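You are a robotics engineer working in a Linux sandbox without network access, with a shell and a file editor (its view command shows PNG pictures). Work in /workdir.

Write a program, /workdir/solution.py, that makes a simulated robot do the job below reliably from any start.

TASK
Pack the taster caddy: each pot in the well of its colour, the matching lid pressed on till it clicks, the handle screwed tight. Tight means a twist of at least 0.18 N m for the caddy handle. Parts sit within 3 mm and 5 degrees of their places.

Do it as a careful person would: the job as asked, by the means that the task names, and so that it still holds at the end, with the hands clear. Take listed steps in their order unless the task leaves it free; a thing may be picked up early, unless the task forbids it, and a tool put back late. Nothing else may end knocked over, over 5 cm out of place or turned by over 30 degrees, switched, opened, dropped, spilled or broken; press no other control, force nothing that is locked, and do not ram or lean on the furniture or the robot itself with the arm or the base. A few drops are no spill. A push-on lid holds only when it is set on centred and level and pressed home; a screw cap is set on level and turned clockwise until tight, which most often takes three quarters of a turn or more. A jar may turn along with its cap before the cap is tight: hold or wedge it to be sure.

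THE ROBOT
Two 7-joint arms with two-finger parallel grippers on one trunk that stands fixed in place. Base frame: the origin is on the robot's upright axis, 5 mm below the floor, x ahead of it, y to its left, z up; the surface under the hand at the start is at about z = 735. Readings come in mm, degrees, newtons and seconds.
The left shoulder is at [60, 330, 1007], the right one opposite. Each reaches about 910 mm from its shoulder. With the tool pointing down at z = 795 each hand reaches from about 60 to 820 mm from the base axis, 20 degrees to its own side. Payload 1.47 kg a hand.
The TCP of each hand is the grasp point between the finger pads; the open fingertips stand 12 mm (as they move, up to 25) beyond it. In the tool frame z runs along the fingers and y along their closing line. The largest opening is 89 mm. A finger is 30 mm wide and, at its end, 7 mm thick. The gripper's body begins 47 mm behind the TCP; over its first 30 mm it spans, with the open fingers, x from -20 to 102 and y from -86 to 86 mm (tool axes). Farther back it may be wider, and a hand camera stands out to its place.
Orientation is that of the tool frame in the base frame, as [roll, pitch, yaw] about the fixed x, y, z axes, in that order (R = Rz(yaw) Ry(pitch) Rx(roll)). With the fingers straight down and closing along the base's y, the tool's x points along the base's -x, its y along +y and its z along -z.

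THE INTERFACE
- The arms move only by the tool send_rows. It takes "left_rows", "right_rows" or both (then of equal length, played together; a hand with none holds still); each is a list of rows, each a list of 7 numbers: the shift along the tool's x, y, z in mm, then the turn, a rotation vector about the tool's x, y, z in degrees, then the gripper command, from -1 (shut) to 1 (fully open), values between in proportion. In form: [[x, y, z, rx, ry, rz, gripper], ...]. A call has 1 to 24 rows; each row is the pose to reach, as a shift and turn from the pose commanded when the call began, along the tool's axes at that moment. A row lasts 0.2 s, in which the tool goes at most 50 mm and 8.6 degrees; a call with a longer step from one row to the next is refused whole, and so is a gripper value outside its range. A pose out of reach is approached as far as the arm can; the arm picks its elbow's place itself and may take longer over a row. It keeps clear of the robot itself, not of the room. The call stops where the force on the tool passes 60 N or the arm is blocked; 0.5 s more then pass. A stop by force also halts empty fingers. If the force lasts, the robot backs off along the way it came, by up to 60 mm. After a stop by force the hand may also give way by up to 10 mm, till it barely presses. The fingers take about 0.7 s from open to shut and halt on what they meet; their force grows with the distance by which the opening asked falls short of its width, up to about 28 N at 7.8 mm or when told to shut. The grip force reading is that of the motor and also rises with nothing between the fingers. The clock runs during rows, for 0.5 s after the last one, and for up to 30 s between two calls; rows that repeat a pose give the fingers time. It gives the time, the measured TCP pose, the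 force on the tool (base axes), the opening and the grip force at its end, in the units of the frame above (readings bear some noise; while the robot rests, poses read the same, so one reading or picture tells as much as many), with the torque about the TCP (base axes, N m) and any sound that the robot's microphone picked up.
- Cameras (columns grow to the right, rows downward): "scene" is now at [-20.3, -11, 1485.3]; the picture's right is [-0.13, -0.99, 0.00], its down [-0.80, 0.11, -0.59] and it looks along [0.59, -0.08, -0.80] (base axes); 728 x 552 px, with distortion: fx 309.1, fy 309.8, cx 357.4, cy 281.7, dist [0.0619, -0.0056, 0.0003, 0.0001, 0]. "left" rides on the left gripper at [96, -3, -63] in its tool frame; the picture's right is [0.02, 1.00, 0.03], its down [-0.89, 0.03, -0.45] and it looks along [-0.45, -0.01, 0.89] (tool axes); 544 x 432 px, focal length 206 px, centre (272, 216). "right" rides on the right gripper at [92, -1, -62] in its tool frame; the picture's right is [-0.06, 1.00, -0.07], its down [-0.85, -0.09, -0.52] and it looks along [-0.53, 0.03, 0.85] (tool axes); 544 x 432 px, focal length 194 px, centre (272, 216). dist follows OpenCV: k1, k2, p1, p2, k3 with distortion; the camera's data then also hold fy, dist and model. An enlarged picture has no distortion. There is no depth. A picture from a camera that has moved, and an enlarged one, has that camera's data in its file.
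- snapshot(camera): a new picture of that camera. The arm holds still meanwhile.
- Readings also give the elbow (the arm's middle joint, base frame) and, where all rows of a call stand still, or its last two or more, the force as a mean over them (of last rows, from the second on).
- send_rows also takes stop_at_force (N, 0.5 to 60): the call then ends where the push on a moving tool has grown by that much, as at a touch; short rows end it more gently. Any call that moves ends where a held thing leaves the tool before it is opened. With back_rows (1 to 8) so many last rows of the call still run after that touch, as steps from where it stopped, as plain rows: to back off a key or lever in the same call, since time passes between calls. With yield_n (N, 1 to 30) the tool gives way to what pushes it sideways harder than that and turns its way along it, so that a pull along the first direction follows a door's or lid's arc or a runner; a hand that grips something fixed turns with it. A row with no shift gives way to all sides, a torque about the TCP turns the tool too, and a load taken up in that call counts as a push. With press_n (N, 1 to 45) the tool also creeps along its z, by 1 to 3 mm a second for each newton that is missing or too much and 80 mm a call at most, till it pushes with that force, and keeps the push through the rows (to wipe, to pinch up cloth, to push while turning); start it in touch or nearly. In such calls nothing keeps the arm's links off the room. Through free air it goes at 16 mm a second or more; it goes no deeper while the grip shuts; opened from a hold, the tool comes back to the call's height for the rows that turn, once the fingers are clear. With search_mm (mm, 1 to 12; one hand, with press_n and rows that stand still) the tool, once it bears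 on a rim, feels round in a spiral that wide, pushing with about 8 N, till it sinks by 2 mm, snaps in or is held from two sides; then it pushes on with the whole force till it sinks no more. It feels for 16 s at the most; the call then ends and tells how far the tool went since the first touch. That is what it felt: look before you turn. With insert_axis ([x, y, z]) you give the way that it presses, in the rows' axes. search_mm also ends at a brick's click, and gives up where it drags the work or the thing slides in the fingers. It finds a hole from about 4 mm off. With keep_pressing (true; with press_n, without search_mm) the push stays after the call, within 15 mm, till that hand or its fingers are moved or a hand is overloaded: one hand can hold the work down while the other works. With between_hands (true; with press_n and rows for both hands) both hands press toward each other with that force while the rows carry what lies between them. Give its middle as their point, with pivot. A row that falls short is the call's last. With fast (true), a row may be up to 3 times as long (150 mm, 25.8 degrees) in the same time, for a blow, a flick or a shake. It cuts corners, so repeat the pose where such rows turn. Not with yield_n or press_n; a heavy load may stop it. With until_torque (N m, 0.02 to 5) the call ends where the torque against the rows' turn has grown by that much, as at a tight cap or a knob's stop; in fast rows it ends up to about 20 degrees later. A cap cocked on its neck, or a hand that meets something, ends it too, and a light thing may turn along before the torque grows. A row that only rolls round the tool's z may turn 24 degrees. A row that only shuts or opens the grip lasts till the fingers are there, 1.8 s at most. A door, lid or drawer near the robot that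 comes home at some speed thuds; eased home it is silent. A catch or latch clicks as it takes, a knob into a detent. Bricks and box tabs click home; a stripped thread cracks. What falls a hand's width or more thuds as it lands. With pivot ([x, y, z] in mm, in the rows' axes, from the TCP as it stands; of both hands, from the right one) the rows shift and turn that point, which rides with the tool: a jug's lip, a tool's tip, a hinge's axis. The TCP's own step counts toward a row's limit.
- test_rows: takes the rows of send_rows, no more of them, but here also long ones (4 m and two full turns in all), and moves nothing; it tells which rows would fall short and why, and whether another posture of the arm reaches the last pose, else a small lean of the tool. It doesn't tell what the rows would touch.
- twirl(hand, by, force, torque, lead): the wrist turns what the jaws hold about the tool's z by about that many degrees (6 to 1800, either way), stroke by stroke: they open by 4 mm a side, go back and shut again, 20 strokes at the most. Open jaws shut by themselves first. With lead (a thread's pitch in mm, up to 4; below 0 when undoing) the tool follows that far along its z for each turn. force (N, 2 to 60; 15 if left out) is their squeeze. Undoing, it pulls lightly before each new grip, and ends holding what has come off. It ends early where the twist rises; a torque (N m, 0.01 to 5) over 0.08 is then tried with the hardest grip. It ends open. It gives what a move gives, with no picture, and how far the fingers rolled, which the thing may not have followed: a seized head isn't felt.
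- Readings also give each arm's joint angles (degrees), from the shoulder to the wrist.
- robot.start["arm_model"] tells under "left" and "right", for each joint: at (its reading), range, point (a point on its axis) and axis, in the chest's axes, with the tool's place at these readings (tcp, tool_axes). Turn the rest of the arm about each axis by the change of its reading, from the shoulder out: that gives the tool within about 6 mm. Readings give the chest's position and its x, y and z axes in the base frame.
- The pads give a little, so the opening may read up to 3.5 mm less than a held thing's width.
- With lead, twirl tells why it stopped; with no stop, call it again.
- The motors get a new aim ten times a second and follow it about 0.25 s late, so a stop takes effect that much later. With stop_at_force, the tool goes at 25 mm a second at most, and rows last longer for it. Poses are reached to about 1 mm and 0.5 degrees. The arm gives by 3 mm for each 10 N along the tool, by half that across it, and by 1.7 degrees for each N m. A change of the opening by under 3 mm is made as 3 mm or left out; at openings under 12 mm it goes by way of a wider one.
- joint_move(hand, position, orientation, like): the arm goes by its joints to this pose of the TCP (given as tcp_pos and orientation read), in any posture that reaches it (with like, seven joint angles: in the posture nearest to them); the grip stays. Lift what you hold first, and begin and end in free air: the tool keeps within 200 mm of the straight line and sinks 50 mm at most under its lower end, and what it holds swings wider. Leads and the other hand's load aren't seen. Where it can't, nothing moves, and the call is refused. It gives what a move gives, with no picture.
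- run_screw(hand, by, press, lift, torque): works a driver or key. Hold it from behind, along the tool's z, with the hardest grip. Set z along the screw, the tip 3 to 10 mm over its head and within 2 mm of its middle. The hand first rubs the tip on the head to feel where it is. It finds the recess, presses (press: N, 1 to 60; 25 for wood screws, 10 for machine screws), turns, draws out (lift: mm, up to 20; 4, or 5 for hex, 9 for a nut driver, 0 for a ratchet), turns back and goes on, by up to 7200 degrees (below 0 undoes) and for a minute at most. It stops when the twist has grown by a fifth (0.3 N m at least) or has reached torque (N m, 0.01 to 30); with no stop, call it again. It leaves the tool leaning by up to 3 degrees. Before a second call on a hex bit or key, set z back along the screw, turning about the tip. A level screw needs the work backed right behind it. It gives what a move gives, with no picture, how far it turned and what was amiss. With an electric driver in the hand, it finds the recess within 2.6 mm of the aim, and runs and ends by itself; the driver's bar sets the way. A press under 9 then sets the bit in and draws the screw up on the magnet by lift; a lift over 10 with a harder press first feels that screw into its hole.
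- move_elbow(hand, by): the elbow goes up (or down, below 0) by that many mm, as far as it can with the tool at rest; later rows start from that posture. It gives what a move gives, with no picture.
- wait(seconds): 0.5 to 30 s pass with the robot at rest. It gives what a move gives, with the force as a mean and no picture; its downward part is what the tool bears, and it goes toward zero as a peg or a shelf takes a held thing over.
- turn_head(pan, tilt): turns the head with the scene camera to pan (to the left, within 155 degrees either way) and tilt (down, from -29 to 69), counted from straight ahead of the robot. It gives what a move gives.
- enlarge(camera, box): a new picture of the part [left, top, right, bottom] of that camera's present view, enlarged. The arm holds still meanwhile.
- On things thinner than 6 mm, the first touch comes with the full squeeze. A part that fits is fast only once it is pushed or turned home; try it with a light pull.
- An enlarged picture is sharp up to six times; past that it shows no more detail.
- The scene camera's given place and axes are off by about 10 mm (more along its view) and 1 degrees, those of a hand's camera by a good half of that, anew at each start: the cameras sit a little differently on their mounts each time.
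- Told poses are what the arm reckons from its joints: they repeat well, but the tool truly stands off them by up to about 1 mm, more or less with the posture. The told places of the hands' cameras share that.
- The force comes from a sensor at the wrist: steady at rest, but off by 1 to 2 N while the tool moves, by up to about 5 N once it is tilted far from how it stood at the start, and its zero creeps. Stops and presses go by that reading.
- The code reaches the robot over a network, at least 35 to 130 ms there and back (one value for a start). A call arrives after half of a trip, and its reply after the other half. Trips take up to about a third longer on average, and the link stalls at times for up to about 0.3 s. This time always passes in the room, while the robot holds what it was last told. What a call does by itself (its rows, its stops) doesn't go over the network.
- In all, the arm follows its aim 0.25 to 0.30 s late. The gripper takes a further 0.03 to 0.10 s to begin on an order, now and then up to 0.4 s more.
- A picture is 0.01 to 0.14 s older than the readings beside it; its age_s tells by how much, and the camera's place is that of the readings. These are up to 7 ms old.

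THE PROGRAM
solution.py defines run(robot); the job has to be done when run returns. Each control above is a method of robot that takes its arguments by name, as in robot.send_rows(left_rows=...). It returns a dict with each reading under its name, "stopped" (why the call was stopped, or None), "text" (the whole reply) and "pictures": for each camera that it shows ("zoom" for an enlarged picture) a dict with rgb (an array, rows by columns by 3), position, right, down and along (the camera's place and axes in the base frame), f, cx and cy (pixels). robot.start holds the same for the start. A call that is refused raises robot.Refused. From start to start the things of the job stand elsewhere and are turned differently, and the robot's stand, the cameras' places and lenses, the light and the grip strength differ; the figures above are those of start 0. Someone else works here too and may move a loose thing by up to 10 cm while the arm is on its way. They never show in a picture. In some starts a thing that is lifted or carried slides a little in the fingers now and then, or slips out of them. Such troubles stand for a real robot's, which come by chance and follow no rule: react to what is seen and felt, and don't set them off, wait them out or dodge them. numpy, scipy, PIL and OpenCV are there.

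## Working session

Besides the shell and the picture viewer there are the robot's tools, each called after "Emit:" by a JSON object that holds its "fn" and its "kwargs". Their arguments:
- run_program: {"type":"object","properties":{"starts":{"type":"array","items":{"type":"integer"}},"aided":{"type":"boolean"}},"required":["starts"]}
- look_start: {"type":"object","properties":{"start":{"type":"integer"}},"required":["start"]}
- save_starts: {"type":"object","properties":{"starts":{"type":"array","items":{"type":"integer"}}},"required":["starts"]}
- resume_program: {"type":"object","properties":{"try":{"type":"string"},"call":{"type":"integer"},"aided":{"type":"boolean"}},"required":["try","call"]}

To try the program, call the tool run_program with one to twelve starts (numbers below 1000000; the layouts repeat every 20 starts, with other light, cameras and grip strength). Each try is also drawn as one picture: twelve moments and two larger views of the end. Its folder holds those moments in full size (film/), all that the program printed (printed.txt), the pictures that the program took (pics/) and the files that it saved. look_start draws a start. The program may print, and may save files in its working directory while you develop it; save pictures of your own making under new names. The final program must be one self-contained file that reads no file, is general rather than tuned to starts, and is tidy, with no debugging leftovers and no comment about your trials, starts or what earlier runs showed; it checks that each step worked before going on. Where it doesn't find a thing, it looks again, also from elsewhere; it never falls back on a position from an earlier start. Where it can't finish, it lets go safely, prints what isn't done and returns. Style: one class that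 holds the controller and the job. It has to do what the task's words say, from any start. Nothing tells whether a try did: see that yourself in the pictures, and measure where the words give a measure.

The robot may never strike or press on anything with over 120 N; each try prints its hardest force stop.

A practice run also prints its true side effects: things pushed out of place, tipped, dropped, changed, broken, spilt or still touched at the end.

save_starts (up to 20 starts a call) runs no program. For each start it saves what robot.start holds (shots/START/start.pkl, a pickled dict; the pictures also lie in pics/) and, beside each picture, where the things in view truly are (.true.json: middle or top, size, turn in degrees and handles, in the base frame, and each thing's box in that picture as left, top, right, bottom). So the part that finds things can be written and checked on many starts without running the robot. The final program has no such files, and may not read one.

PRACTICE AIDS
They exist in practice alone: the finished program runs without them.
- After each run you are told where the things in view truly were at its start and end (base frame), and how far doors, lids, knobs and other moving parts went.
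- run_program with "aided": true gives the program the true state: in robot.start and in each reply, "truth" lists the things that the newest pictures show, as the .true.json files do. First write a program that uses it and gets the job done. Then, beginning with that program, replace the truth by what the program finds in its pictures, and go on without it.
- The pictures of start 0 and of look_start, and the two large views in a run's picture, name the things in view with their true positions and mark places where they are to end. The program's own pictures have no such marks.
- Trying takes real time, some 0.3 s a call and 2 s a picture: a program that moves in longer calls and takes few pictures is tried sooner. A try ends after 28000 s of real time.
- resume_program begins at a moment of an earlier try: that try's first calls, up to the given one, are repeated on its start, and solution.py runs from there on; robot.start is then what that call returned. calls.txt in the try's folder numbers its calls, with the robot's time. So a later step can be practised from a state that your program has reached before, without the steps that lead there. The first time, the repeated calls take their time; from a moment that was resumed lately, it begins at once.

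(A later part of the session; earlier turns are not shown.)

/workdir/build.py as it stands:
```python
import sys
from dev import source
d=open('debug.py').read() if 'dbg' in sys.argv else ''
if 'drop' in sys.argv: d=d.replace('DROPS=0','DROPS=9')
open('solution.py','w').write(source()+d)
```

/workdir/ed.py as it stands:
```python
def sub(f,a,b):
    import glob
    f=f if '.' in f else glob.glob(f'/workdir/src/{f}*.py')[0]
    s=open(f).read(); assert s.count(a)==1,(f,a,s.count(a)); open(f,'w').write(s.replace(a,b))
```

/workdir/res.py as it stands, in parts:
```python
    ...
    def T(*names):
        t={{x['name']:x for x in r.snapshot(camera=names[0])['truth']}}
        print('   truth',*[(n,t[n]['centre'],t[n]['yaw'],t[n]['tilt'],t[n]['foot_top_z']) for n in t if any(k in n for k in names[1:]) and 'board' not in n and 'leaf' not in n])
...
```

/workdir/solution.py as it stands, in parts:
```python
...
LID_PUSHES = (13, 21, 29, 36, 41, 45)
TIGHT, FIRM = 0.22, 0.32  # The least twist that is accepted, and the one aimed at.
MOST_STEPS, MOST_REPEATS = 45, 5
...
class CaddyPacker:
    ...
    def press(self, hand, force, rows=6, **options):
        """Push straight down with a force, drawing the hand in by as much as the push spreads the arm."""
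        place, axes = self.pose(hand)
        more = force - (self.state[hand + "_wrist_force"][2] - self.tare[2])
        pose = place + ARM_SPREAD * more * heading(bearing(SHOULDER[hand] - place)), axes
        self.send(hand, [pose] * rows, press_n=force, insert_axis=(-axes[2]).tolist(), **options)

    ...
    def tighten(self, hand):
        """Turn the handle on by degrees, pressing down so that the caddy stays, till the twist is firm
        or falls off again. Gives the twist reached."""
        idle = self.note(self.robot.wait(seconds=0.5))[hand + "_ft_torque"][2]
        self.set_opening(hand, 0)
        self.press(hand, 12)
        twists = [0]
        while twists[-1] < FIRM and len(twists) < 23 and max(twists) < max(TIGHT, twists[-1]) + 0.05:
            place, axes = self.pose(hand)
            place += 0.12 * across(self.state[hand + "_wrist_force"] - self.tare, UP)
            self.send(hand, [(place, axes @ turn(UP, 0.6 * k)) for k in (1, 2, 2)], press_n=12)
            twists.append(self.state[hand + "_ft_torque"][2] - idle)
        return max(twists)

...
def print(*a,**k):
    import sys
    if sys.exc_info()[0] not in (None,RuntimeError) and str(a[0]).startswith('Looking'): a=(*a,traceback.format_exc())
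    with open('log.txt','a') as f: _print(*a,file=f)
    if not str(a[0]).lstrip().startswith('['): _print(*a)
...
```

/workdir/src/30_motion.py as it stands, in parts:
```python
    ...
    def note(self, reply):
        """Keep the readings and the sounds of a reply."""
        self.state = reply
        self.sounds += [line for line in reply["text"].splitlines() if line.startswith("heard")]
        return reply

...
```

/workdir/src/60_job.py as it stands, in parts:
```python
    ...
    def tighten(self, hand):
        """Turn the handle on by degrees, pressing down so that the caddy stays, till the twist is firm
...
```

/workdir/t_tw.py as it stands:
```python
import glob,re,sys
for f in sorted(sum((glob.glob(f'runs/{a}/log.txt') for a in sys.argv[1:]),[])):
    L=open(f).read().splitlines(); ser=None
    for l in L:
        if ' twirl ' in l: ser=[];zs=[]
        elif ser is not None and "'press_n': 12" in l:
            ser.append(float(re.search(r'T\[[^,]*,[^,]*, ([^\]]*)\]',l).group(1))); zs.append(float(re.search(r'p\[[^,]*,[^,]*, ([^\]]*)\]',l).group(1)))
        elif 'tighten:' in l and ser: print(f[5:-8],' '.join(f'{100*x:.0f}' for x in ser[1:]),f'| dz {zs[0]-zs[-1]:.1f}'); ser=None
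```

```bash
cd /workdir && grep "^\[(" runs/034_start164/log.txt; grep press_n runs/034_start164/log.txt | sed -E 's/.*\} //' | cut -c1-100 | awk 'NR%2'; ls runs/034_start164/pics | tail -3
```

```text
[(0.15, 32.4, 27.7), (0.12, 32.4, 27.9), (0.15, 32.4, 27.7), (0.14, 32.4, 27.9), (0.15, 32.4, 28.1), (0.17, 32.4, 27.8)]
[(0.17, 32.4, 28.1), (0.18, 32.4, 27.7), (0.2, 32.4, 27.5), (0.2, 32.4, 27.9), (0.18, 32.4, 27.9), (0.12, 32.0, 27.4)]
[(0.15, 32.0, 28.3), (0.2, 32.0, 27.4), (0.21, 32.0, 27.6), (0.22, 31.7, 28.3), (0.22, 31.7, 28.1), (0.23, 31.7, 27.8)]
[(0.22, 31.7, 28.0), (0.23, 31.7, 28.1), (0.2, 31.7, 27.7), (0.34, 31.7, 28.1), (0.42, 31.7, 27.6), (0.36, 32.0, 28.1)]
p[621.0, -114.0, 853.3] F[-1.4, -0.4, 5.4] T[-0.13, 0.09, 0.0] w32.4 q7 64.2   
p[621.0, -114.0, 853.2] F[-1.7, 0.6, 6.5] T[-0.15, 0.08, 0.12] w32.4 q7 66.2   
p[621.0, -114.0, 853.2] F[-1.8, 0.7, 6.5] T[-0.17, 0.08, 0.14] w32.4 q7 68.2   
p[620.8, -114.0, 853.1] F[0.4, 0.9, 5.7] T[-0.13, -0.05, 0.17] w32.4 q7 70.7   
p[621.1, -113.9, 853.0] F[-2.2, -0.8, 7.0] T[-0.14, -0.03, 0.18] w32.4 q7 72.8   
p[620.9, -114.0, 852.9] F[0.5, 0.8, 5.9] T[-0.09, -0.03, 0.2] w32.4 q7 75.1   
p[620.9, -114.0, 852.7] F[0.0, 0.1, 5.5] T[-0.07, -0.01, 0.12] w32.0 q7 77.4   
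p[620.9, -114.0, 852.6] F[-0.2, 0.2, 5.6] T[-0.03, -0.08, 0.2] w32.0 q7 79.6   
p[620.8, -114.0, 852.4] F[0.6, 0.1, 6.1] T[-0.1, -0.07, 0.22] w31.7 q7 81.9   
p[620.8, -114.0, 852.4] F[0.3, 0.3, 5.6] T[-0.1, -0.07, 0.23] w31.7 q7 83.8   
p[621.0, -114.0, 852.4] F[-2.0, 0.3, 6.6] T[-0.11, -0.06, 0.23] w31.7 q7 86.2   
p[620.9, -113.9, 852.3] F[-0.1, -0.3, 6.1] T[-0.05, -0.03, 0.34] w31.7 q7 88.3   
p[621.0, -113.9, 852.2] F[0.7, 0.6, 4.7] T[-0.08, -0.06, 0.36] w32.0 q7 90.5   
506_right.png
513_right.json
513_right.png
```

```bash
cd /workdir && python3 - <<'E'
from ed import sub
sub('60',"len(twists) < 23","len(twists) < 33")
sub('60',"self.press(hand, 12)\n        twists","self.press(hand, STEADYING_PUSH)\n        twists")
sub('60',"press_n=12)","press_n=STEADYING_PUSH)")
sub('00',"""TIGHT, FIRM =""","""STEADYING_PUSH = 9
TIGHT, FIRM =""")
s=open('src/10_geom.py').read(); open('src/10_geom.py','w').write('\n\n'+s.lstrip('\n'))
s=open('src/11_geom2.py').read(); open('src/11_geom2.py','w').write(s.rstrip('\n')+'\n')
E
python3 build.py && python3 lint.py | grep -v "no doc"; python3 - <<'E'
import re
s=open('/workdir/solution.py').read()
for m in re.finditer(r'[^\n]\n\n?(def|class) |\n\n\n\n',s): print('blank lines at',s[:m.start()].count('\n')+1)
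E
grep -n -A14 "def tighten" solution.py; python3 build.py dbg; python3 -c "import solution"
```

```text
unused method __init__
unused fn run
1784 lines
1608:    def tighten(self, hand):
1609-        """Turn the handle on by degrees, pressing down so that the caddy stays, till the twist is firm
1610-        or falls off again. Gives the twist reached."""
1611-        idle = self.note(self.robot.wait(seconds=0.5))[hand + "_ft_torque"][2]
1612-        self.set_opening(hand, 0)
1613-        self.press(hand, STEADYING_PUSH)
1614-        twists = [0]
1615-        while twists[-1] < FIRM and len(twists) < 33 and max(twists) < max(TIGHT, twists[-1]) + 0.05:
1616-            place, axes = self.pose(hand)
1617-            place += 0.12 * across(self.state[hand + "_wrist_force"] - self.tare, UP)
1618-            self.send(hand, [(place, axes @ turn(UP, 0.6 * k)) for k in (1, 2, 2)], press_n=STEADYING_PUSH)
1619-            twists.append(self.state[hand + "_ft_torque"][2] - idle)
1620-        return max(twists)
1621-
1622-    def stand_up(self, part):
```

Emit:
{"fn": "run_program", "kwargs": {"starts": [2041,3062,4083,5105,6129,7153,8174,9196,10217,11239], "aided": true}}

```text
start 2041: the program ran to its end; ended at 1122 s after 584 calls; force stops 0; side effects: none; picture: runs/035_start2041/film.png
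truly, at the start (base frame, mm): taster caddy middle [629.0, 44.0, 760.0], turned -78.0 degrees; red cracker pot middle [541.0, 280.0, 776.0], turned -60.0 degrees; green cracker pot middle [665.0, 252.0, 776.0], turned 13.0 degrees; orange cracker pot middle [618.0, -144.0, 776.0], turned -67.0 degrees; cream cracker pot middle [539.0, -214.0, 776.0], turned -16.0 degrees; red pot lid middle [745.0, -223.0, 754.0], turned 58.0 degrees; green pot lid middle [685.0, 431.0, 752.0], turned 48.0 degrees; orange pot lid middle [524.0, 172.0, 754.0], turned -153.0 degrees; cream pot lid middle [731.0, 274.0, 754.0], turned -80.0 degrees; caddy handle middle [770.0, -116.0, 761.0], turned 45.0 degrees; caddy parts board middle [645.0, -202.0, 744.0], turned 86.0 degrees; caddy parts board middle [574.0, 298.0, 744.0], turned 110.0 degrees
truly, at the end (base frame, mm): taster caddy middle [626.0, 51.0, 760.0], turned -85.0 degrees; red cracker pot middle [672.0, 104.0, 778.0], turned -80.0 degrees; green cracker pot middle [678.0, 7.0, 778.0], turned -28.0 degrees; orange cracker pot middle [573.0, 95.0, 778.0], turned -49.0 degrees; cream cracker pot middle [582.0, -2.0, 778.0], turned -10.0 degrees; red pot lid middle [672.0, 104.0, 803.0], turned 63.0 degrees; green pot lid middle [678.0, 7.0, 803.0], turned -16.0 degrees; orange pot lid middle [573.0, 95.0, 803.0], turned -172.0 degrees; cream pot lid middle [582.0, -2.0, 803.0], turned -110.0 degrees; caddy handle middle [626.0, 51.0, 820.0], turned -102.0 degrees; brown mailer right front ear middle [541.0, -650.0, 741.0], turned to -0.0 degrees (shut 90.0, open 0.0); brown mailer right inner wall middle [573.0, -752.0, 741.0], turned to 0.0 degrees (shut 90.0, open 0.0); brown mailer right wall top middle [590.0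, -728.0, 741.0], turned to 0.0 degrees (shut 90.0, open 0.0)
truly, parts that move: brown mailer right front ear turns from 90 (shut) to 0 (open) degrees: -0 at the start, -0 to -0 on the way, -0 at the end; brown mailer right inner wall turns from 90 (shut) to 0 (open) degrees: 0 at the start, 0 to 0 on the way, 0 at the end; brown mailer right wall top turns from 90 (shut) to 0 (open) degrees: 0 at the start, 0 to 0 on the way, 0 at the end; brown mailer left front ear turns from 90 (shut) to 0 (open) degrees: -0 at the start, -0 to -0 on the way, -0 at the end; brown mailer left inner wall turns from 90 (shut) to 0 (open) degrees: 0 at the start, 0 to 0 on the way, 0 at the end; brown mailer left wall top turns from 90 (shut) to 0 (open) degrees: 0 at the start, 0 to 0 on the way, 0 at the end; brown mailer left outer wall turns from 90 (shut) to 0 (open) degrees: 0 at the start, 0 to 0 on the way, 0 at the end; brown mailer front wall turns from 90 (shut) to 0 (open) degrees: 0 at the start, 0 to 0 on the way, 0 at the end
Looking again: the fingers can't get at the handle.
The caddy is packed.
cpu 118

start 3062: the program ran to its end; ended at 901 s after 513 calls; force stops 0; side effects: none; picture: runs/035_start3062/film.png
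truly, at the start (base frame, mm): taster caddy middle [580.0, 130.0, 747.0], turned 8.0 degrees; red cracker pot middle [543.0, -143.0, 763.0], turned 29.0 degrees; green cracker pot middle [611.0, 417.0, 755.0], turned 80.0 degrees; orange cracker pot middle [368.0, -96.0, 758.0], turned -82.0 degrees; cream cracker pot middle [550.0, 297.0, 763.0], turned -16.0 degrees; red pot lid middle [341.0, 225.0, 740.0], turned 78.0 degrees; green pot lid middle [352.0, 346.0, 742.0], turned -120.0 degrees; orange pot lid middle [569.0, -63.0, 742.0], turned 25.0 degrees; cream pot lid middle [412.0, -180.0, 742.0], turned 125.0 degrees; caddy handle middle [453.0, -113.0, 752.0], turned -140.0 degrees; caddy parts board middle [451.0, 336.0, 732.0], turned -86.0 degrees; caddy parts board middle [528.0, -153.0, 732.0], turned -100.0 degrees
truly, at the end (base frame, mm): taster caddy middle [580.0, 129.0, 747.0], turned 8.0 degrees; red cracker pot middle [527.0, 169.0, 765.0], turned 54.0 degrees; green cracker pot middle [618.0, 180.0, 765.0], turned 56.0 degrees; orange cracker pot middle [539.0, 78.0, 765.0], turned -51.0 degrees; cream cracker pot middle [630.0, 90.0, 765.0], turned -41.0 degrees; red pot lid middle [527.0, 169.0, 788.0], turned 115.0 degrees; green pot lid middle [618.0, 180.0, 788.0], turned -125.0 degrees; orange pot lid middle [539.0, 78.0, 788.0], turned 37.0 degrees; cream pot lid middle [630.0, 90.0, 788.0], turned 161.0 degrees; caddy handle middle [580.0, 129.0, 804.0], turned -90.0 degrees; brown mailer left front ear middle [355.0, -550.0, 730.0], turned to -0.0 degrees (shut 90.0, open 0.0); brown mailer front wall middle [425.0, -650.0, 730.0], turned to 0.0 degrees (shut 90.0, open 0.0); brown mailer right front ear middle [497.0, -748.0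, 730.0], turned to -0.0 degrees (shut 90.0, open 0.0); brown mailer left outer wall middle [424.0, -497.0, 730.0], turned to 0.0 degrees (shut 90.0, open 0.0); brown mailer middle [497.0, -599.0, 730.0], turned -54.0 degrees; brown mailer left wall top middle [407.0, -472.0, 730.0], turned to 0.0 degrees (shut 90.0, open 0.0)
truly, parts that move: brown mailer left front ear turns from 90 (shut) to 0 (open) degrees: -0 at the start, -0 to -0 on the way, -0 at the end; brown mailer front wall turns from 90 (shut) to 0 (open) degrees: 0 at the start, 0 to 0 on the way, 0 at the end; brown mailer right front ear turns from 90 (shut) to 0 (open) degrees: -0 at the start, -0 to -0 on the way, -0 at the end; brown mailer left outer wall turns from 90 (shut) to 0 (open) degrees: 0 at the start, 0 to 0 on the way, 0 at the end; brown mailer left wall top turns from 90 (shut) to 0 (open) degrees: 0 at the start, 0 to 0 on the way, 0 at the end; brown mailer left lid wing turns from 90 (shut) to 0 (open) degrees: 0 at the start, 0 to 0 on the way, 0 at the end; brown mailer left back ear turns from 90 (shut) to 0 (open) degrees: 0 at the start, 0 to 0 on the way, 0 at the end; brown mailer left inner wall turns from 90 (shut) to 0 (open) degrees: 0 at the start, 0 to 0 on the way, 0 at the end
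Looking again: the orange pot slipped out of the fingers.
Looking again: the green lid slipped out of the fingers.
Looking again: the green lid slipped out of the fingers.
The caddy is packed.
cpu 161

start 4083: the program ran to its end; ended at 734 s after 418 calls; force stops 0; side effects: none; picture: runs/035_start4083/film.png
truly, at the start (base frame, mm): taster caddy middle [607.0, 26.0, 746.0], turned -99.0 degrees; red cracker pot middle [435.0, -292.0, 762.0], turned 78.0 degrees; green cracker pot middle [750.0, 260.0, 762.0], turned 142.0 degrees; orange cracker pot middle [642.0, -234.0, 762.0], turned -151.0 degrees; cream cracker pot middle [560.0, 227.0, 762.0], turned 128.0 degrees; red pot lid middle [456.0, 137.0, 736.0], turned 158.0 degrees; green pot lid middle [549.0, -291.0, 739.0], turned 26.0 degrees; orange pot lid middle [456.0, -156.0, 739.0], turned 116.0 degrees; cream pot lid middle [585.0, 292.0, 739.0], turned -155.0 degrees; caddy handle middle [547.0, -230.0, 750.0], turned -156.0 degrees; caddy parts board middle [609.0, 237.0, 729.0], turned -100.0 degrees; caddy parts board middle [547.0, -206.0, 729.0], turned -96.0 degrees
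truly, at the end (base frame, mm): taster caddy middle [607.0, 25.0, 746.0], turned -99.0 degrees; red cracker pot middle [662.0, 67.0, 764.0], turned 114.0 degrees; green cracker pot middle [647.0, -31.0, 764.0], turned 117.0 degrees; orange cracker pot middle [566.0, 82.0, 764.0], turned -128.0 degrees; cream cracker pot middle [549.0, -15.0, 764.0], turned 104.0 degrees; red pot lid middle [662.0, 67.0, 790.0], turned 170.0 degrees; green pot lid middle [647.0, -31.0, 790.0], turned 49.0 degrees; orange pot lid middle [566.0, 82.0, 790.0], turned 139.0 degrees; cream pot lid middle [549.0, -15.0, 790.0], turned 169.0 degrees; caddy handle middle [607.0, 25.0, 807.0], turned 26.0 degrees; brown mailer right front ear middle [336.0, -658.0, 727.0], turned to -0.0 degrees (shut 90.0, open 0.0); brown mailer right inner wall middle [343.0, -764.0, 727.0], turned to 0.0 degrees (shut 90.0, open 0.0); brown mailer right wall top middle [366.0, -745.0, 727.0], turned to 0.0 degrees (shut 90.0, open 0.0); brown mailer right outer wall middle [389.0, -726.0, 727.0], turned to 0.0 degrees (shut 90.0, open 0.0); brown mailer front wall middle [429.0, -579.0, 727.0], turned to 0.0 degrees (shut 90.0, open 0.0); brown mailer right back ear middle [447.0, -791.0, 727.0], turned to 0.0 degrees (shut 90.0, open 0.0)
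truly, parts that move: brown mailer right front ear turns from 90 (shut) to 0 (open) degrees: -0 at the start, -0 to -0 on the way, -0 at the end; brown mailer right inner wall turns from 90 (shut) to 0 (open) degrees: 0 at the start, 0 to 0 on the way, 0 at the end; brown mailer right wall top turns from 90 (shut) to 0 (open) degrees: 0 at the start, 0 to 0 on the way, 0 at the end; brown mailer right outer wall turns from 90 (shut) to 0 (open) degrees: 0 at the start, 0 to 0 on the way, 0 at the end; brown mailer front wall turns from 90 (shut) to 0 (open) degrees: 0 at the start, 0 to 0 on the way, 0 at the end; brown mailer right back ear turns from 90 (shut) to 0 (open) degrees: 0 at the start, 0 to 0 on the way, 0 at the end; brown mailer left inner wall turns from 90 (shut) to 0 (open) degrees: 0 at the start, 0 to 0 on the way, 0 at the end; brown mailer left front ear turns from 90 (shut) to 0 (open) degrees: -0 at the start, -0 to -0 on the way, -0 at the end
The caddy is packed.
cpu 98

start 5105: the program ran to its end; ended at 672 s after 379 calls; force stops 0; side effects: none; picture: runs/035_start5105/film.png
truly, at the start (base frame, mm): taster caddy middle [615.0, 39.0, 745.0], turned -90.0 degrees; red cracker pot middle [541.0, 378.0, 760.0], turned -155.0 degrees; green cracker pot middle [586.0, 208.0, 760.0], turned 21.0 degrees; orange cracker pot middle [660.0, -187.0, 760.0], turned -139.0 degrees; cream cracker pot middle [639.0, -304.0, 760.0], turned -75.0 degrees; red pot lid middle [363.0, 176.0, 737.0], turned 17.0 degrees; green pot lid middle [496.0, -250.0, 740.0], turned 152.0 degrees; orange pot lid middle [418.0, 288.0, 740.0], turned -22.0 degrees; cream pot lid middle [462.0, -143.0, 737.0], turned 123.0 degrees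; caddy handle middle [552.0, -175.0, 749.0], turned 11.0 degrees; caddy parts board middle [605.0, -231.0, 731.0], turned -80.0 degrees; caddy parts board middle [498.0, 252.0, 731.0], turned -63.0 degrees; brown mailer left inner wall middle [527.0, -510.0, 728.0], turned to 0.0 degrees (shut 90.0, open 0.0); brown mailer left wall top middle [546.0, -532.0, 728.0], turned to 0.0 degrees (shut 90.0, open 0.0); brown mailer left back ear middle [633.0, -502.0, 728.0], turned to 0.0 degrees (shut 90.0, open 0.0); brown mailer left outer wall middle [565.0, -555.0, 728.0], turned to 0.0 degrees (shut 90.0, open 0.0)
truly, at the end (base frame, mm): taster caddy middle [613.0, 39.0, 745.0], turned -92.0 degrees; red cracker pot middle [660.0, 81.0, 762.0], turned -179.0 degrees; green cracker pot middle [657.0, -7.0, 762.0], turned 8.0 degrees; orange cracker pot middle [570.0, 85.0, 762.0], turned -116.0 degrees; cream cracker pot middle [568.0, -5.0, 762.0], turned -52.0 degrees; red pot lid middle [660.0, 81.0, 785.0], turned 45.0 degrees; green pot lid middle [657.0, -7.0, 785.0], turned 175.0 degrees; orange pot lid middle [570.0, 85.0, 786.0], turned -49.0 degrees; cream pot lid middle [568.0, -5.0, 785.0], turned 134.0 degrees; caddy handle middle [613.0, 39.0, 800.0], turned -81.0 degrees; brown mailer left front ear middle [500.0, -613.0, 728.0], turned to -0.0 degrees (shut 90.0, open 0.0); brown mailer front wall middle [578.0, -707.0, 728.0], turned to 0.0 degrees (shut 90.0, open 0.0); brown mailer left inner wall middle [527.0, -510.0, 728.0], turned to 0.0 degrees (shut 90.0, open 0.0)
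truly, parts that move: brown mailer left inner wall turns from 90 (shut) to 0 (open) degrees: 0 at the start, 0 to 0 on the way, 0 at the end; brown mailer left wall top turns from 90 (shut) to 0 (open) degrees: 0 at the start, 0 to 0 on the way, 0 at the end; brown mailer left back ear turns from 90 (shut) to 0 (open) degrees: 0 at the start, 0 to 0 on the way, 0 at the end; brown mailer left outer wall turns from 90 (shut) to 0 (open) degrees: 0 at the start, 0 to 0 on the way, 0 at the end; brown mailer left lid wing turns from 90 (shut) to 0 (open) degrees: 0 at the start, 0 to 0 on the way, 0 at the end; brown mailer left front ear turns from 90 (shut) to 0 (open) degrees: -0 at the start, -0 to -0 on the way, -0 at the end; brown mailer front wall turns from 90 (shut) to 0 (open) degrees: 0 at the start, 0 to 0 on the way, 0 at the end; brown mailer tuck flap turns from 90 (shut) to 0 (open) degrees: -0 at the start, -0 to -0 on the way, -0 at the end
The caddy is packed.
cpu 99

start 6129: the program ran to its end; ended at 762 s after 424 calls; force stops 0; side effects: none; picture: runs/035_start6129/film.png
truly, at the start (base frame, mm): taster caddy middle [536.0, -55.0, 750.0], turned -57.0 degrees; red cracker pot middle [646.0, 221.0, 766.0], turned -93.0 degrees; green cracker pot middle [444.0, 250.0, 766.0], turned -138.0 degrees; orange cracker pot middle [551.0, -239.0, 766.0], turned -99.0 degrees; cream cracker pot middle [682.0, -351.0, 766.0], turned 179.0 degrees; red pot lid middle [490.0, -259.0, 745.0], turned 88.0 degrees; green pot lid middle [411.0, -216.0, 742.0], turned 10.0 degrees; orange pot lid middle [565.0, -359.0, 745.0], turned -91.0 degrees; cream pot lid middle [609.0, 138.0, 745.0], turned -85.0 degrees; caddy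 handle middle [623.0, -236.0, 750.0], turned 170.0 degrees; caddy parts board middle [581.0, 184.0, 736.0], turned 91.0 degrees; caddy parts board middle [552.0, -312.0, 736.0], turned 92.0 degrees
truly, at the end (base frame, mm): taster caddy middle [535.0, -54.0, 750.0], turned -58.0 degrees; red cracker pot middle [548.0, 8.0, 767.0], turned -118.0 degrees; green cracker pot middle [597.0, -67.0, 767.0], turned -174.0 degrees; orange cracker pot middle [473.0, -40.0, 767.0], turned -76.0 degrees; cream cracker pot middle [520.0, -115.0, 767.0], turned -159.0 degrees; red pot lid middle [548.0, 8.0, 790.0], turned 111.0 degrees; green pot lid middle [597.0, -67.0, 790.0], turned 33.0 degrees; orange pot lid middle [473.0, -40.0, 790.0], turned -55.0 degrees; cream pot lid middle [520.0, -115.0, 790.0], turned -110.0 degrees; caddy handle middle [535.0, -54.0, 806.0], turned 133.0 degrees; brown mailer left front ear middle [391.0, -739.0, 733.0], turned to -0.0 degrees (shut 90.0, open 0.0); brown mailer left inner wall middle [426.0, -638.0, 733.0], turned to 0.0 degrees (shut 90.0, open 0.0); brown mailer left wall top middle [443.0, -662.0, 733.0], turned to 0.0 degrees (shut 90.0, open 0.0); brown mailer left outer wall middle [460.0, -686.0, 733.0], turned to 0.0 degrees (shut 90.0, open 0.0); brown mailer front wall middle [461.0, -839.0, 733.0], turned to 0.0 degrees (shut 90.0, open 0.0); brown mailer left back ear middle [533.0, -639.0, 733.0], turned to 0.0 degrees (shut 90.0, open 0.0)
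truly, parts that move: brown mailer left front ear turns from 90 (shut) to 0 (open) degrees: -0 at the start, -0 to -0 on the way, -0 at the end; brown mailer left inner wall turns from 90 (shut) to 0 (open) degrees: 0 at the start, 0 to 0 on the way, 0 at the end; brown mailer left wall top turns from 90 (shut) to 0 (open) degrees: 0 at the start, 0 to 0 on the way, 0 at the end; brown mailer left outer wall turns from 90 (shut) to 0 (open) degrees: 0 at the start, 0 to 0 on the way, 0 at the end; brown mailer front wall turns from 90 (shut) to 0 (open) degrees: 0 at the start, 0 to 0 on the way, 0 at the end; brown mailer left back ear turns from 90 (shut) to 0 (open) degrees: 0 at the start, 0 to 0 on the way, 0 at the end; brown mailer left lid wing turns from 90 (shut) to 0 (open) degrees: 0 at the start, 0 to 0 on the way, 0 at the end; brown mailer tuck flap turns from 90 (shut) to 0 (open) degrees: -0 at the start, -0 to -0 on the way, -0 at the end
   REFUSED joint_move it found no way there; nothing moved
The caddy is packed.
cpu 95

start 7153: the program ran to its end; ended at 774 s after 392 calls; force stops 0; side effects: none; picture: runs/035_start7153/film.png
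truly, at the start (base frame, mm): taster caddy middle [407.0, 28.0, 740.0], turned -96.0 degrees; red cracker pot middle [501.0, 309.0, 755.0], turned -144.0 degrees; green cracker pot middle [338.0, -216.0, 755.0], turned 101.0 degrees; orange cracker pot middle [527.0, -307.0, 755.0], turned 38.0 degrees; cream cracker pot middle [576.0, 123.0, 748.0], turned 173.0 degrees; red pot lid middle [376.0, 279.0, 734.0], turned -37.0 degrees; green pot lid middle [594.0, 244.0, 734.0], turned 83.0 degrees; orange pot lid middle [531.0, -175.0, 734.0], turned 158.0 degrees; cream pot lid middle [302.0, -336.0, 734.0], turned 144.0 degrees; caddy handle middle [421.0, -281.0, 744.0], turned 103.0 degrees; caddy parts board middle [415.0, -246.0, 724.0], turned -89.0 degrees; caddy parts board middle [465.0, 252.0, 724.0], turned -84.0 degrees; caddy leaflet middle [787.0, 105.0, 853.0], turned -83.0 degrees; brown mailer tuck flap middle [543.0, -551.0, 722.0], turned to -0.0 degrees (shut 90.0, open 0.0); brown mailer left lid wing middle [411.0, -535.0, 722.0], turned to 0.0 degrees (shut 90.0, open 0.0)
truly, at the end (base frame, mm): taster caddy middle [407.0, 26.0, 740.0], turned -115.0 degrees; red cracker pot middle [469.0, 49.0, 758.0], turned -173.0 degrees; green cracker pot middle [430.0, -36.0, 758.0], turned 107.0 degrees; orange cracker pot middle [383.0, 89.0, 758.0], turned 69.0 degrees; cream cracker pot middle [344.0, 3.0, 758.0], turned 131.0 degrees; red pot lid middle [469.0, 49.0, 782.0], turned -66.0 degrees; green pot lid middle [430.0, -36.0, 782.0], turned 28.0 degrees; orange pot lid middle [383.0, 89.0, 782.0], turned 176.0 degrees; cream pot lid middle [344.0, 3.0, 782.0], turned 149.0 degrees; caddy handle middle [407.0, 26.0, 798.0], turned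 83.0 degrees; brown mailer left front ear middle [216.0, -712.0, 722.0], turned to -0.0 degrees (shut 90.0, open 0.0); brown mailer left outer wall middle [274.0, -648.0, 722.0], turned to 0.0 degrees (shut 90.0, open 0.0); brown mailer left wall top middle [253.0, -627.0, 722.0], turned to 0.0 degrees (shut 90.0, open 0.0); brown mailer left inner wall middle [232.0, -606.0, 722.0], turned to 0.0 degrees (shut 90.0, open 0.0); brown mailer front wall middle [302.0, -798.0, 722.0], turned to 0.0 degrees (shut 90.0, open 0.0); brown mailer middle [363.0, -735.0, 722.0], turned -44.0 degrees
truly, parts that move: brown mailer tuck flap turns from 90 (shut) to 0 (open) degrees: -0 at the start, -0 to -0 on the way, -0 at the end; brown mailer left lid wing turns from 90 (shut) to 0 (open) degrees: 0 at the start, 0 to 0 on the way, 0 at the end; brown mailer left outer wall turns from 90 (shut) to 0 (open) degrees: 0 at the start, 0 to 0 on the way, 0 at the end; brown mailer left wall top turns from 90 (shut) to 0 (open) degrees: 0 at the start, 0 to 0 on the way, 0 at the end; brown mailer left inner wall turns from 90 (shut) to 0 (open) degrees: 0 at the start, 0 to 0 on the way, 0 at the end; brown mailer front wall turns from 90 (shut) to 0 (open) degrees: 0 at the start, 0 to 0 on the way, 0 at the end; brown mailer left back ear turns from 90 (shut) to 0 (open) degrees: 0 at the start, 0 to 0 on the way, 0 at the end; brown mailer back wall turns from 90 (shut) to 0 (open) degrees: -0 at the start, -0 to -0 on the way, -0 at the end
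Looking again: the red pot isn't where it was seen.
The caddy is packed.
cpu 122

start 8174: the program ran to its end; ended at 847 s after 468 calls; force stops 0; side effects: none; picture: runs/035_start8174/film.png
truly, at the start (base frame, mm): taster caddy middle [698.0, -51.0, 743.0], turned 67.0 degrees; red cracker pot middle [555.0, -338.0, 759.0], turned -177.0 degrees; green cracker pot middle [710.0, 281.0, 759.0], turned -102.0 degrees; orange cracker pot middle [723.0, 132.0, 759.0], turned -85.0 degrees; cream cracker pot middle [517.0, -147.0, 759.0], turned -81.0 degrees; red pot lid middle [529.0, 161.0, 735.0], turned 111.0 degrees; green pot lid middle [598.0, 138.0, 735.0], turned -96.0 degrees; orange pot lid middle [709.0, -310.0, 735.0], turned -112.0 degrees; cream pot lid middle [632.0, -372.0, 735.0], turned 116.0 degrees; caddy handle middle [577.0, -211.0, 746.0], turned -152.0 degrees; caddy parts board middle [644.0, 210.0, 725.0], turned -108.0 degrees; caddy parts board middle [582.0, -271.0, 725.0], turned -118.0 degrees; brown mailer left inner wall middle [387.0, -487.0, 723.0], turned to 0.0 degrees (shut 90.0, open 0.0); brown mailer left wall top middle [386.0, -516.0, 723.0], turned to 0.0 degrees (shut 90.0, open 0.0); brown mailer left outer wall middle [384.0, -546.0, 723.0], turned to 0.0 degrees (shut 90.0, open 0.0); brown mailer left back ear middle [470.0, -554.0, 723.0], turned to 0.0 degrees (shut 90.0, open 0.0)
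truly, at the end (base frame, mm): taster caddy middle [684.0, -52.0, 743.0], turned 67.0 degrees; red cracker pot middle [615.0, -80.0, 762.0], turned -154.0 degrees; green cracker pot middle [656.0, 17.0, 762.0], turned -126.0 degrees; orange cracker pot middle [711.0, -120.0, 762.0], turned -74.0 degrees; cream cracker pot middle [751.0, -25.0, 762.0], turned 3.0 degrees; red pot lid middle [615.0, -80.0, 789.0], turned 87.0 degrees; green pot lid middle [656.0, 17.0, 789.0], turned -112.0 degrees; orange pot lid middle [711.0, -120.0, 789.0], turned -100.0 degrees; cream pot lid middle [751.0, -25.0, 789.0], turned 92.0 degrees; caddy handle middle [684.0, -52.0, 807.0], turned -147.0 degrees; brown mailer front wall middle [289.0, -666.0, 723.0], turned to 0.0 degrees (shut 90.0, open 0.0); brown mailer right front ear middle [282.0, -788.0, 723.0], turned to -0.0 degrees (shut 90.0, open 0.0); brown mailer middle [376.0, -671.0, 723.0], turned -93.0 degrees; brown mailer left front ear middle [297.0, -544.0, 723.0], turned to -0.0 degrees (shut 90.0, open 0.0); brown mailer right outer wall middle [369.0, -796.0, 723.0], turned to 0.0 degrees (shut 90.0, open 0.0); brown mailer right wall top middle [367.0, -826.0, 723.0], turned to 0.0 degrees (shut 90.0, open 0.0)
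truly, parts that move: brown mailer left inner wall turns from 90 (shut) to 0 (open) degrees: 0 at the start, 0 to 0 on the way, 0 at the end; brown mailer left wall top turns from 90 (shut) to 0 (open) degrees: 0 at the start, 0 to 0 on the way, 0 at the end; brown mailer left outer wall turns from 90 (shut) to 0 (open) degrees: 0 at the start, 0 to 0 on the way, 0 at the end; brown mailer left back ear turns from 90 (shut) to 0 (open) degrees: 0 at the start, 0 to 0 on the way, 0 at the end; brown mailer left front ear turns from 90 (shut) to 0 (open) degrees: -0 at the start, -0 to -0 on the way, -0 at the end; brown mailer front wall turns from 90 (shut) to 0 (open) degrees: 0 at the start, 0 to 0 on the way, 0 at the end; brown mailer right front ear turns from 90 (shut) to 0 (open) degrees: -0 at the start, -0 to -0 on the way, -0 at the end; brown mailer right outer wall turns from 90 (shut) to 0 (open) degrees: 0 at the start, 0 to 0 on the way, 0 at the end
Looking again: the red pot isn't where it was seen.
The caddy is packed.
cpu 117

start 9196: the program ran to its end; ended at 740 s after 412 calls; force stops 0; side effects: none; picture: runs/035_start9196/film.png
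truly, at the start (base frame, mm): taster caddy middle [583.0, -249.0, 760.0], turned -104.0 degrees; red cracker pot middle [656.0, -116.0, 776.0], turned 100.0 degrees; green cracker pot middle [750.0, 23.0, 776.0], turned -46.0 degrees; orange cracker pot middle [343.0, -481.0, 776.0], turned -173.0 degrees; cream cracker pot middle [542.0, -550.0, 776.0], turned -53.0 degrees; red pot lid middle [489.0, 75.0, 752.0], turned 120.0 degrees; green pot lid middle [460.0, -546.0, 752.0], turned -134.0 degrees; orange pot lid middle [759.0, -65.0, 749.0], turned 153.0 degrees; cream pot lid middle [435.0, -363.0, 752.0], turned 145.0 degrees; caddy handle middle [644.0, -424.0, 756.0], turned -146.0 degrees; caddy parts board middle [598.0, -8.0, 742.0], turned -117.0 degrees; caddy parts board middle [500.0, -470.0, 742.0], turned -116.0 degrees
truly, at the end (base frame, mm): taster caddy middle [583.0, -249.0, 760.0], turned -104.0 degrees; red cracker pot middle [645.0, -211.0, 779.0], turned 89.0 degrees; green cracker pot middle [619.0, -312.0, 779.0], turned -94.0 degrees; orange cracker pot middle [546.0, -187.0, 779.0], turned -126.0 degrees; cream cracker pot middle [520.0, -286.0, 779.0], turned -29.0 degrees; red pot lid middle [645.0, -211.0, 806.0], turned 79.0 degrees; green pot lid middle [619.0, -312.0, 806.0], turned -97.0 degrees; orange pot lid middle [546.0, -187.0, 806.0], turned 93.0 degrees; cream pot lid middle [520.0, -286.0, 806.0], turned 156.0 degrees; caddy handle middle [583.0, -249.0, 824.0], turned -44.0 degrees; brown mailer front wall middle [361.0, -874.0, 740.0], turned to 0.0 degrees (shut 90.0, open 0.0); brown mailer right front ear middle [247.0, -918.0, 740.0], turned to -0.0 degrees (shut 90.0, open 0.0); brown mailer left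 front ear middle [476.0, -833.0, 740.0], turned to -0.0 degrees (shut 90.0, open 0.0); brown mailer middle [392.0, -957.0, 740.0], turned -160.0 degrees; brown mailer right outer wall middle [275.0, -1000.0, 740.0], turned to 0.0 degrees (shut 90.0, open 0.0); brown mailer right wall top middle [247.0, -1011.0, 740.0], turned to 0.0 degrees (shut 90.0, open 0.0)
truly, parts that move: brown mailer front wall turns from 90 (shut) to 0 (open) degrees: 0 at the start, 0 to 0 on the way, 0 at the end; brown mailer right front ear turns from 90 (shut) to 0 (open) degrees: -0 at the start, -0 to -0 on the way, -0 at the end; brown mailer left front ear turns from 90 (shut) to 0 (open) degrees: -0 at the start, -0 to -0 on the way, -0 at the end; brown mailer right outer wall turns from 90 (shut) to 0 (open) degrees: 0 at the start, 0 to 0 on the way, 0 at the end; brown mailer left inner wall turns from 90 (shut) to 0 (open) degrees: 0 at the start, 0 to 0 on the way, 0 at the end; brown mailer left wall top turns from 90 (shut) to 0 (open) degrees: 0 at the start, 0 to 0 on the way, 0 at the end; brown mailer left outer wall turns from 90 (shut) to 0 (open) degrees: 0 at the start, 0 to 0 on the way, 0 at the end; brown mailer right wall top turns from 90 (shut) to 0 (open) degrees: 0 at the start, 0 to 0 on the way, 0 at the end
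The caddy is packed.
cpu 92

start 10217: the program ran to its end; ended at 780 s after 417 calls; force stops 0; side effects: none; picture: runs/035_start10217/film.png
truly, at the start (base frame, mm): taster caddy middle [557.0, 189.0, 757.0], turned -70.0 degrees; red cracker pot middle [710.0, -100.0, 773.0], turned -73.0 degrees; green cracker pot middle [579.0, 471.0, 773.0], turned 78.0 degrees; orange cracker pot middle [590.0, -59.0, 773.0], turned 56.0 degrees; cream cracker pot middle [343.0, 248.0, 765.0], turned -12.0 degrees; red pot lid middle [354.0, 444.0, 750.0], turned -71.0 degrees; green pot lid middle [425.0, -142.0, 748.0], turned -101.0 degrees; orange pot lid middle [440.0, 429.0, 750.0], turned -71.0 degrees; cream pot lid middle [505.0, 18.0, 750.0], turned 94.0 degrees; caddy handle middle [604.0, 89.0, 752.0], turned 100.0 degrees; caddy parts board middle [478.0, 400.0, 740.0], turned -70.0 degrees; caddy parts board middle [570.0, -67.0, 740.0], turned -86.0 degrees
truly, at the end (base frame, mm): taster caddy middle [557.0, 190.0, 757.0], turned -70.0 degrees; red cracker pot middle [586.0, 252.0, 775.0], turned -13.0 degrees; green cracker pot middle [619.0, 160.0, 775.0], turned 42.0 degrees; orange cracker pot middle [493.0, 219.0, 775.0], turned 79.0 degrees; cream cracker pot middle [527.0, 127.0, 775.0], turned -25.0 degrees; red pot lid middle [586.0, 252.0, 801.0], turned -95.0 degrees; green pot lid middle [619.0, 160.0, 801.0], turned -55.0 degrees; orange pot lid middle [493.0, 219.0, 801.0], turned -95.0 degrees; cream pot lid middle [527.0, 127.0, 801.0], turned 105.0 degrees; caddy handle middle [557.0, 190.0, 818.0], turned -105.0 degrees; brown mailer right front ear middle [556.0, -651.0, 738.0], turned to -0.0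 degrees (shut 90.0, open 0.0)
truly, parts that move: brown mailer right front ear turns from 90 (shut) to 0 (open) degrees: -0 at the start, -0 to -0 on the way, -0 at the end; brown mailer left inner wall turns from 90 (shut) to 0 (open) degrees: 0 at the start, 0 to 0 on the way, 0 at the end; brown mailer left front ear turns from 90 (shut) to 0 (open) degrees: -0 at the start, -0 to -0 on the way, -0 at the end; brown mailer left wall top turns from 90 (shut) to 0 (open) degrees: 0 at the start, 0 to 0 on the way, 0 at the end; brown mailer left outer wall turns from 90 (shut) to 0 (open) degrees: 0 at the start, 0 to 0 on the way, 0 at the end
The caddy is packed.
cpu 100

start 11239: the program ran to its end; ended at 905 s after 475 calls; force stops 0; side effects: none; picture: runs/035_start11239/film.png
truly, at the start (base frame, mm): taster caddy middle [695.0, 27.0, 748.0], turned -83.0 degrees; red cracker pot middle [501.0, -150.0, 760.0], turned -11.0 degrees; green cracker pot middle [786.0, 333.0, 756.0], turned 8.0 degrees; orange cracker pot middle [797.0, -191.0, 761.0], turned -12.0 degrees; cream cracker pot middle [763.0, 186.0, 759.0], turned -108.0 degrees; red pot lid middle [480.0, 196.0, 741.0], turned 87.0 degrees; green pot lid middle [579.0, -140.0, 741.0], turned -125.0 degrees; orange pot lid middle [660.0, 313.0, 741.0], turned -31.0 degrees; cream pot lid middle [538.0, -292.0, 741.0], turned 163.0 degrees; caddy handle middle [726.0, -258.0, 751.0], turned -138.0 degrees; caddy parts board middle [601.0, 253.0, 731.0], turned -86.0 degrees; caddy parts board middle [652.0, -224.0, 731.0], turned -88.0 degrees
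truly, at the end (base frame, mm): taster caddy middle [682.0, 41.0, 748.0], turned -89.0 degrees; red cracker pot middle [729.0, 91.0, 766.0], turned 32.0 degrees; green cracker pot middle [731.0, -6.0, 766.0], turned -22.0 degrees; orange cracker pot middle [634.0, 89.0, 766.0], turned 64.0 degrees; cream cracker pot middle [634.0, -8.0, 766.0], turned -165.0 degrees; red pot lid middle [729.0, 91.0, 791.0], turned -4.0 degrees; green pot lid middle [731.0, -6.0, 791.0], turned -90.0 degrees; orange pot lid middle [634.0, 89.0, 791.0], turned -64.0 degrees; cream pot lid middle [634.0, -8.0, 791.0], turned 179.0 degrees; caddy handle middle [682.0, 41.0, 807.0], turned -72.0 degrees; brown mailer left front ear middle [499.0, -640.0, 729.0], turned to -0.0 degrees (shut 90.0, open 0.0); brown mailer left inner wall middle [527.0, -537.0, 729.0], turned to 0.0 degrees (shut 90.0, open 0.0); brown mailer left wall top middle [545.0, -559.0, 729.0], turned to 0.0 degrees (shut 90.0, open 0.0); brown mailer front wall middle [575.0, -735.0, 729.0], turned to 0.0 degrees (shut 90.0, open 0.0); brown mailer left outer wall middle [564.0, -583.0, 729.0], turned to 0.0 degrees (shut 90.0, open 0.0)
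truly, parts that move: brown mailer left front ear turns from 90 (shut) to 0 (open) degrees: -0 at the start, -0 to -0 on the way, -0 at the end; brown mailer left inner wall turns from 90 (shut) to 0 (open) degrees: 0 at the start, 0 to 0 on the way, 0 at the end; brown mailer left wall top turns from 90 (shut) to 0 (open) degrees: 0 at the start, 0 to 0 on the way, 0 at the end; brown mailer front wall turns from 90 (shut) to 0 (open) degrees: 0 at the start, 0 to 0 on the way, 0 at the end; brown mailer left outer wall turns from 90 (shut) to 0 (open) degrees: 0 at the start, 0 to 0 on the way, 0 at the end; brown mailer left lid wing turns from 90 (shut) to 0 (open) degrees: 0 at the start, 0 to 0 on the way, 0 at the end; brown mailer left back ear turns from 90 (shut) to 0 (open) degrees: 0 at the start, 0 to 0 on the way, 0 at the end; brown mailer tuck flap turns from 90 (shut) to 0 (open) degrees: -0 at the start, -0 to -0 on the way, -0 at the end
Looking again: the green lid slipped out of the fingers.
Looking again: the handle slipped out of the fingers.
The caddy is packed.
cpu 167
```

```bash
cd /workdir && sed -i "s/\"'press_n': 12\" in l/re.search(r\"'press_n': (12|9)}\",l)/" t_tw.py && python3 t_tw.py '035*'; grep -h "twirl" runs/035_start7153/log.txt | sed -E 's/\{[^}]*\}//' | cut -c1-170; grep "follow_caddy" runs/035_start7153/log.txt | sed -E 's/.*yaw //' | tr '\n' ' '
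cat > tmp/c.py <<'E'
h='right'; s.held=None
T(h,'caddy')
for i in range(3):
    o=s.note(r.twirl(hand=h,by=720,force=25,lead=1.5,torque=0.07)); print(o['stopped'],o['fingers rolled'],o['t'])
    T(h,'caddy')
    if o['stopped']: break
s.opening[h]=s.state[h+'_width']; s.tare=np.array(s.state[h+'_wrist_force'])
print(s.tighten(h)); T(h,'caddy')
E
n=$(grep -m1 twirl runs/035_start7153/log.txt | sed -E 's/ *\[([0-9]+)\].*/\1/'); echo $n; python3 res.py runs/035_start7153 $n tmp/c.py
```

```text
035_start10217 16 19 18 19 19 20 19 23 73 | dz 0.1
035_start11239 12 13 15 16 17 18 19 18 19 20 19 19 52 | dz 0.1
035_start2041 14 13 13 14 14 14 40 | dz 0.0
035_start3062 16 17 21 21 22 22 23 19 22 22 21 37 | dz 0.5
035_start4083 19 19 20 20 24 24 25 25 23 21 25 43 | dz 0.3
035_start5105 18 17 17 43 | dz 0.1
035_start6129 12 13 45 | dz 0.0
035_start7153 15 15 16 15 16 16 16 64 | dz 0.1
035_start8174 14 17 18 20 20 22 23 23 22 22 23 38 | dz 0.0
035_start9196 19 19 21 21 22 24 24 26 28 28 27 24 21 | dz 0.7
     [367] twirl  p[407.4, 26.9, 847.3] F[0.0, 0.1, 0.0] T[-0.02, 0.02, 0.01] w48.8 q7 -8.3   720.0
     [368] twirl  p[406.8, 26.3, 846.0] F[0.0, -0.1, -0.1] T[-0.01, 0.01, 0.0] w48.8 q7 -7.6   720.0
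     [369] twirl  p[406.9, 26.1, 845.9] F[0.1, 0.2, -0.2] T[-0.04, 0.02, 0.01] w48.8 q7 74.1 the twist at the wrist rose to the torque asked for  82.0
83.7 83.9 83.5 83.6 83.6 83.7 83.7 83.7 83.6 83.6 83.5 83.6 83.7 83.8 83.5 83.5 367
state from call 360
```

Emit:
{"fn": "resume_program", "kwargs": {"try": "035_start7153", "call": 367, "aided": true}}

```text
start 7153: the program ran to its end; ended at 766 s after 24 calls; force stops 0; side effects: caddy handle is still touched; picture: runs/036_start7153/film.png
truly, at the start (base frame, mm): taster caddy middle [407.0, 28.0, 740.0], turned -96.0 degrees; red cracker pot middle [501.0, 309.0, 755.0], turned -144.0 degrees; green cracker pot middle [338.0, -216.0, 755.0], turned 101.0 degrees; orange cracker pot middle [527.0, -307.0, 755.0], turned 38.0 degrees; cream cracker pot middle [576.0, 123.0, 748.0], turned 173.0 degrees; red pot lid middle [376.0, 279.0, 734.0], turned -37.0 degrees; green pot lid middle [594.0, 244.0, 734.0], turned 83.0 degrees; orange pot lid middle [531.0, -175.0, 734.0], turned 158.0 degrees; cream pot lid middle [302.0, -336.0, 734.0], turned 144.0 degrees; caddy handle middle [421.0, -281.0, 744.0], turned 103.0 degrees; caddy parts board middle [415.0, -246.0, 724.0], turned -89.0 degrees; caddy parts board middle [465.0, 252.0, 724.0], turned -84.0 degrees; caddy leaflet middle [787.0, 105.0, 853.0], turned -83.0 degrees; brown mailer tuck flap middle [543.0, -551.0, 722.0], turned to -0.0 degrees (shut 90.0, open 0.0); brown mailer left lid wing middle [411.0, -535.0, 722.0], turned to 0.0 degrees (shut 90.0, open 0.0)
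truly, at the end (base frame, mm): taster caddy middle [407.0, 27.0, 740.0], turned -97.0 degrees; red cracker pot middle [458.0, 68.0, 758.0], turned -156.0 degrees; green cracker pot middle [448.0, -25.0, 758.0], turned 125.0 degrees; orange cracker pot middle [365.0, 79.0, 758.0], turned 86.0 degrees; cream cracker pot middle [354.0, -14.0, 758.0], turned 148.0 degrees; red pot lid middle [458.0, 68.0, 782.0], turned -49.0 degrees; green pot lid middle [448.0, -25.0, 782.0], turned 46.0 degrees; orange pot lid middle [365.0, 79.0, 782.0], turned -166.0 degrees; cream pot lid middle [354.0, -14.0, 782.0], turned 167.0 degrees; caddy handle middle [407.0, 27.0, 798.0], turned 101.0 degrees; caddy parts board middle [465.0, 252.0, 724.0], turned -84.0 degrees; caddy parts board middle [415.0, -246.0, 724.0], turned -89.0 degrees; caddy leaflet middle [787.0, 105.0, 853.0], turned -83.0 degrees
truly, parts that move: brown mailer tuck flap turns from 90 (shut) to 0 (open) degrees: -0 at the start, -0 to -0 on the way, -0 at the end; brown mailer left lid wing turns from 90 (shut) to 0 (open) degrees: 0 at the start, 0 to 0 on the way, 0 at the end; brown mailer left outer wall turns from 90 (shut) to 0 (open) degrees: 0 at the start, 0 to 0 on the way, 0 at the end; brown mailer left wall top turns from 90 (shut) to 0 (open) degrees: 0 at the start, 0 to 0 on the way, 0 at the end; brown mailer left inner wall turns from 90 (shut) to 0 (open) degrees: 0 at the start, 0 to 0 on the way, 0 at the end; brown mailer front wall turns from 90 (shut) to 0 (open) degrees: 0 at the start, 0 to 0 on the way, 0 at the end; brown mailer left back ear turns from 90 (shut) to 0 (open) degrees: 0 at the start, 0 to 0 on the way, 0 at the end; brown mailer lid turns from 90 (shut) to 0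 (open) degrees: -0 at the start, -0 to -0 on the way, -0 at the end
   truth ('taster caddy', [407.0, 27.0, 740.0], -96.0, 0, [720.0, 760.0]) ('caddy handle', [407.0, 27.0, 801.0], 177.0, 0, [749.0, 853.0])
None 720.0 729.0
   truth ('taster caddy', [407.0, 27.0, 740.0], -97.0, 0, [720.0, 760.0]) ('caddy handle', [407.0, 27.0, 799.0], 177.0, 0, [746.0, 851.0])
the twist at the wrist rose to the torque asked for 41.0 743.5
   truth ('taster caddy', [407.0, 27.0, 740.0], -97.0, 0, [720.0, 760.0]) ('caddy handle', [407.0, 27.0, 798.0], 117.0, 0, [746.0, 851.0])
0.44999999999999996
   truth ('taster caddy', [407.0, 27.0, 740.0], -97.0, 0, [720.0, 760.0]) ('caddy handle', [407.0, 27.0, 798.0], 101.0, 0, [746.0, 851.0])
```

```bash
cd /workdir && python3 t_tw.py '036*'
```

```text
036_start7153 12 11 12 12 13 13 14 15 16 16 16 15 15 47 | dz 0.0
```

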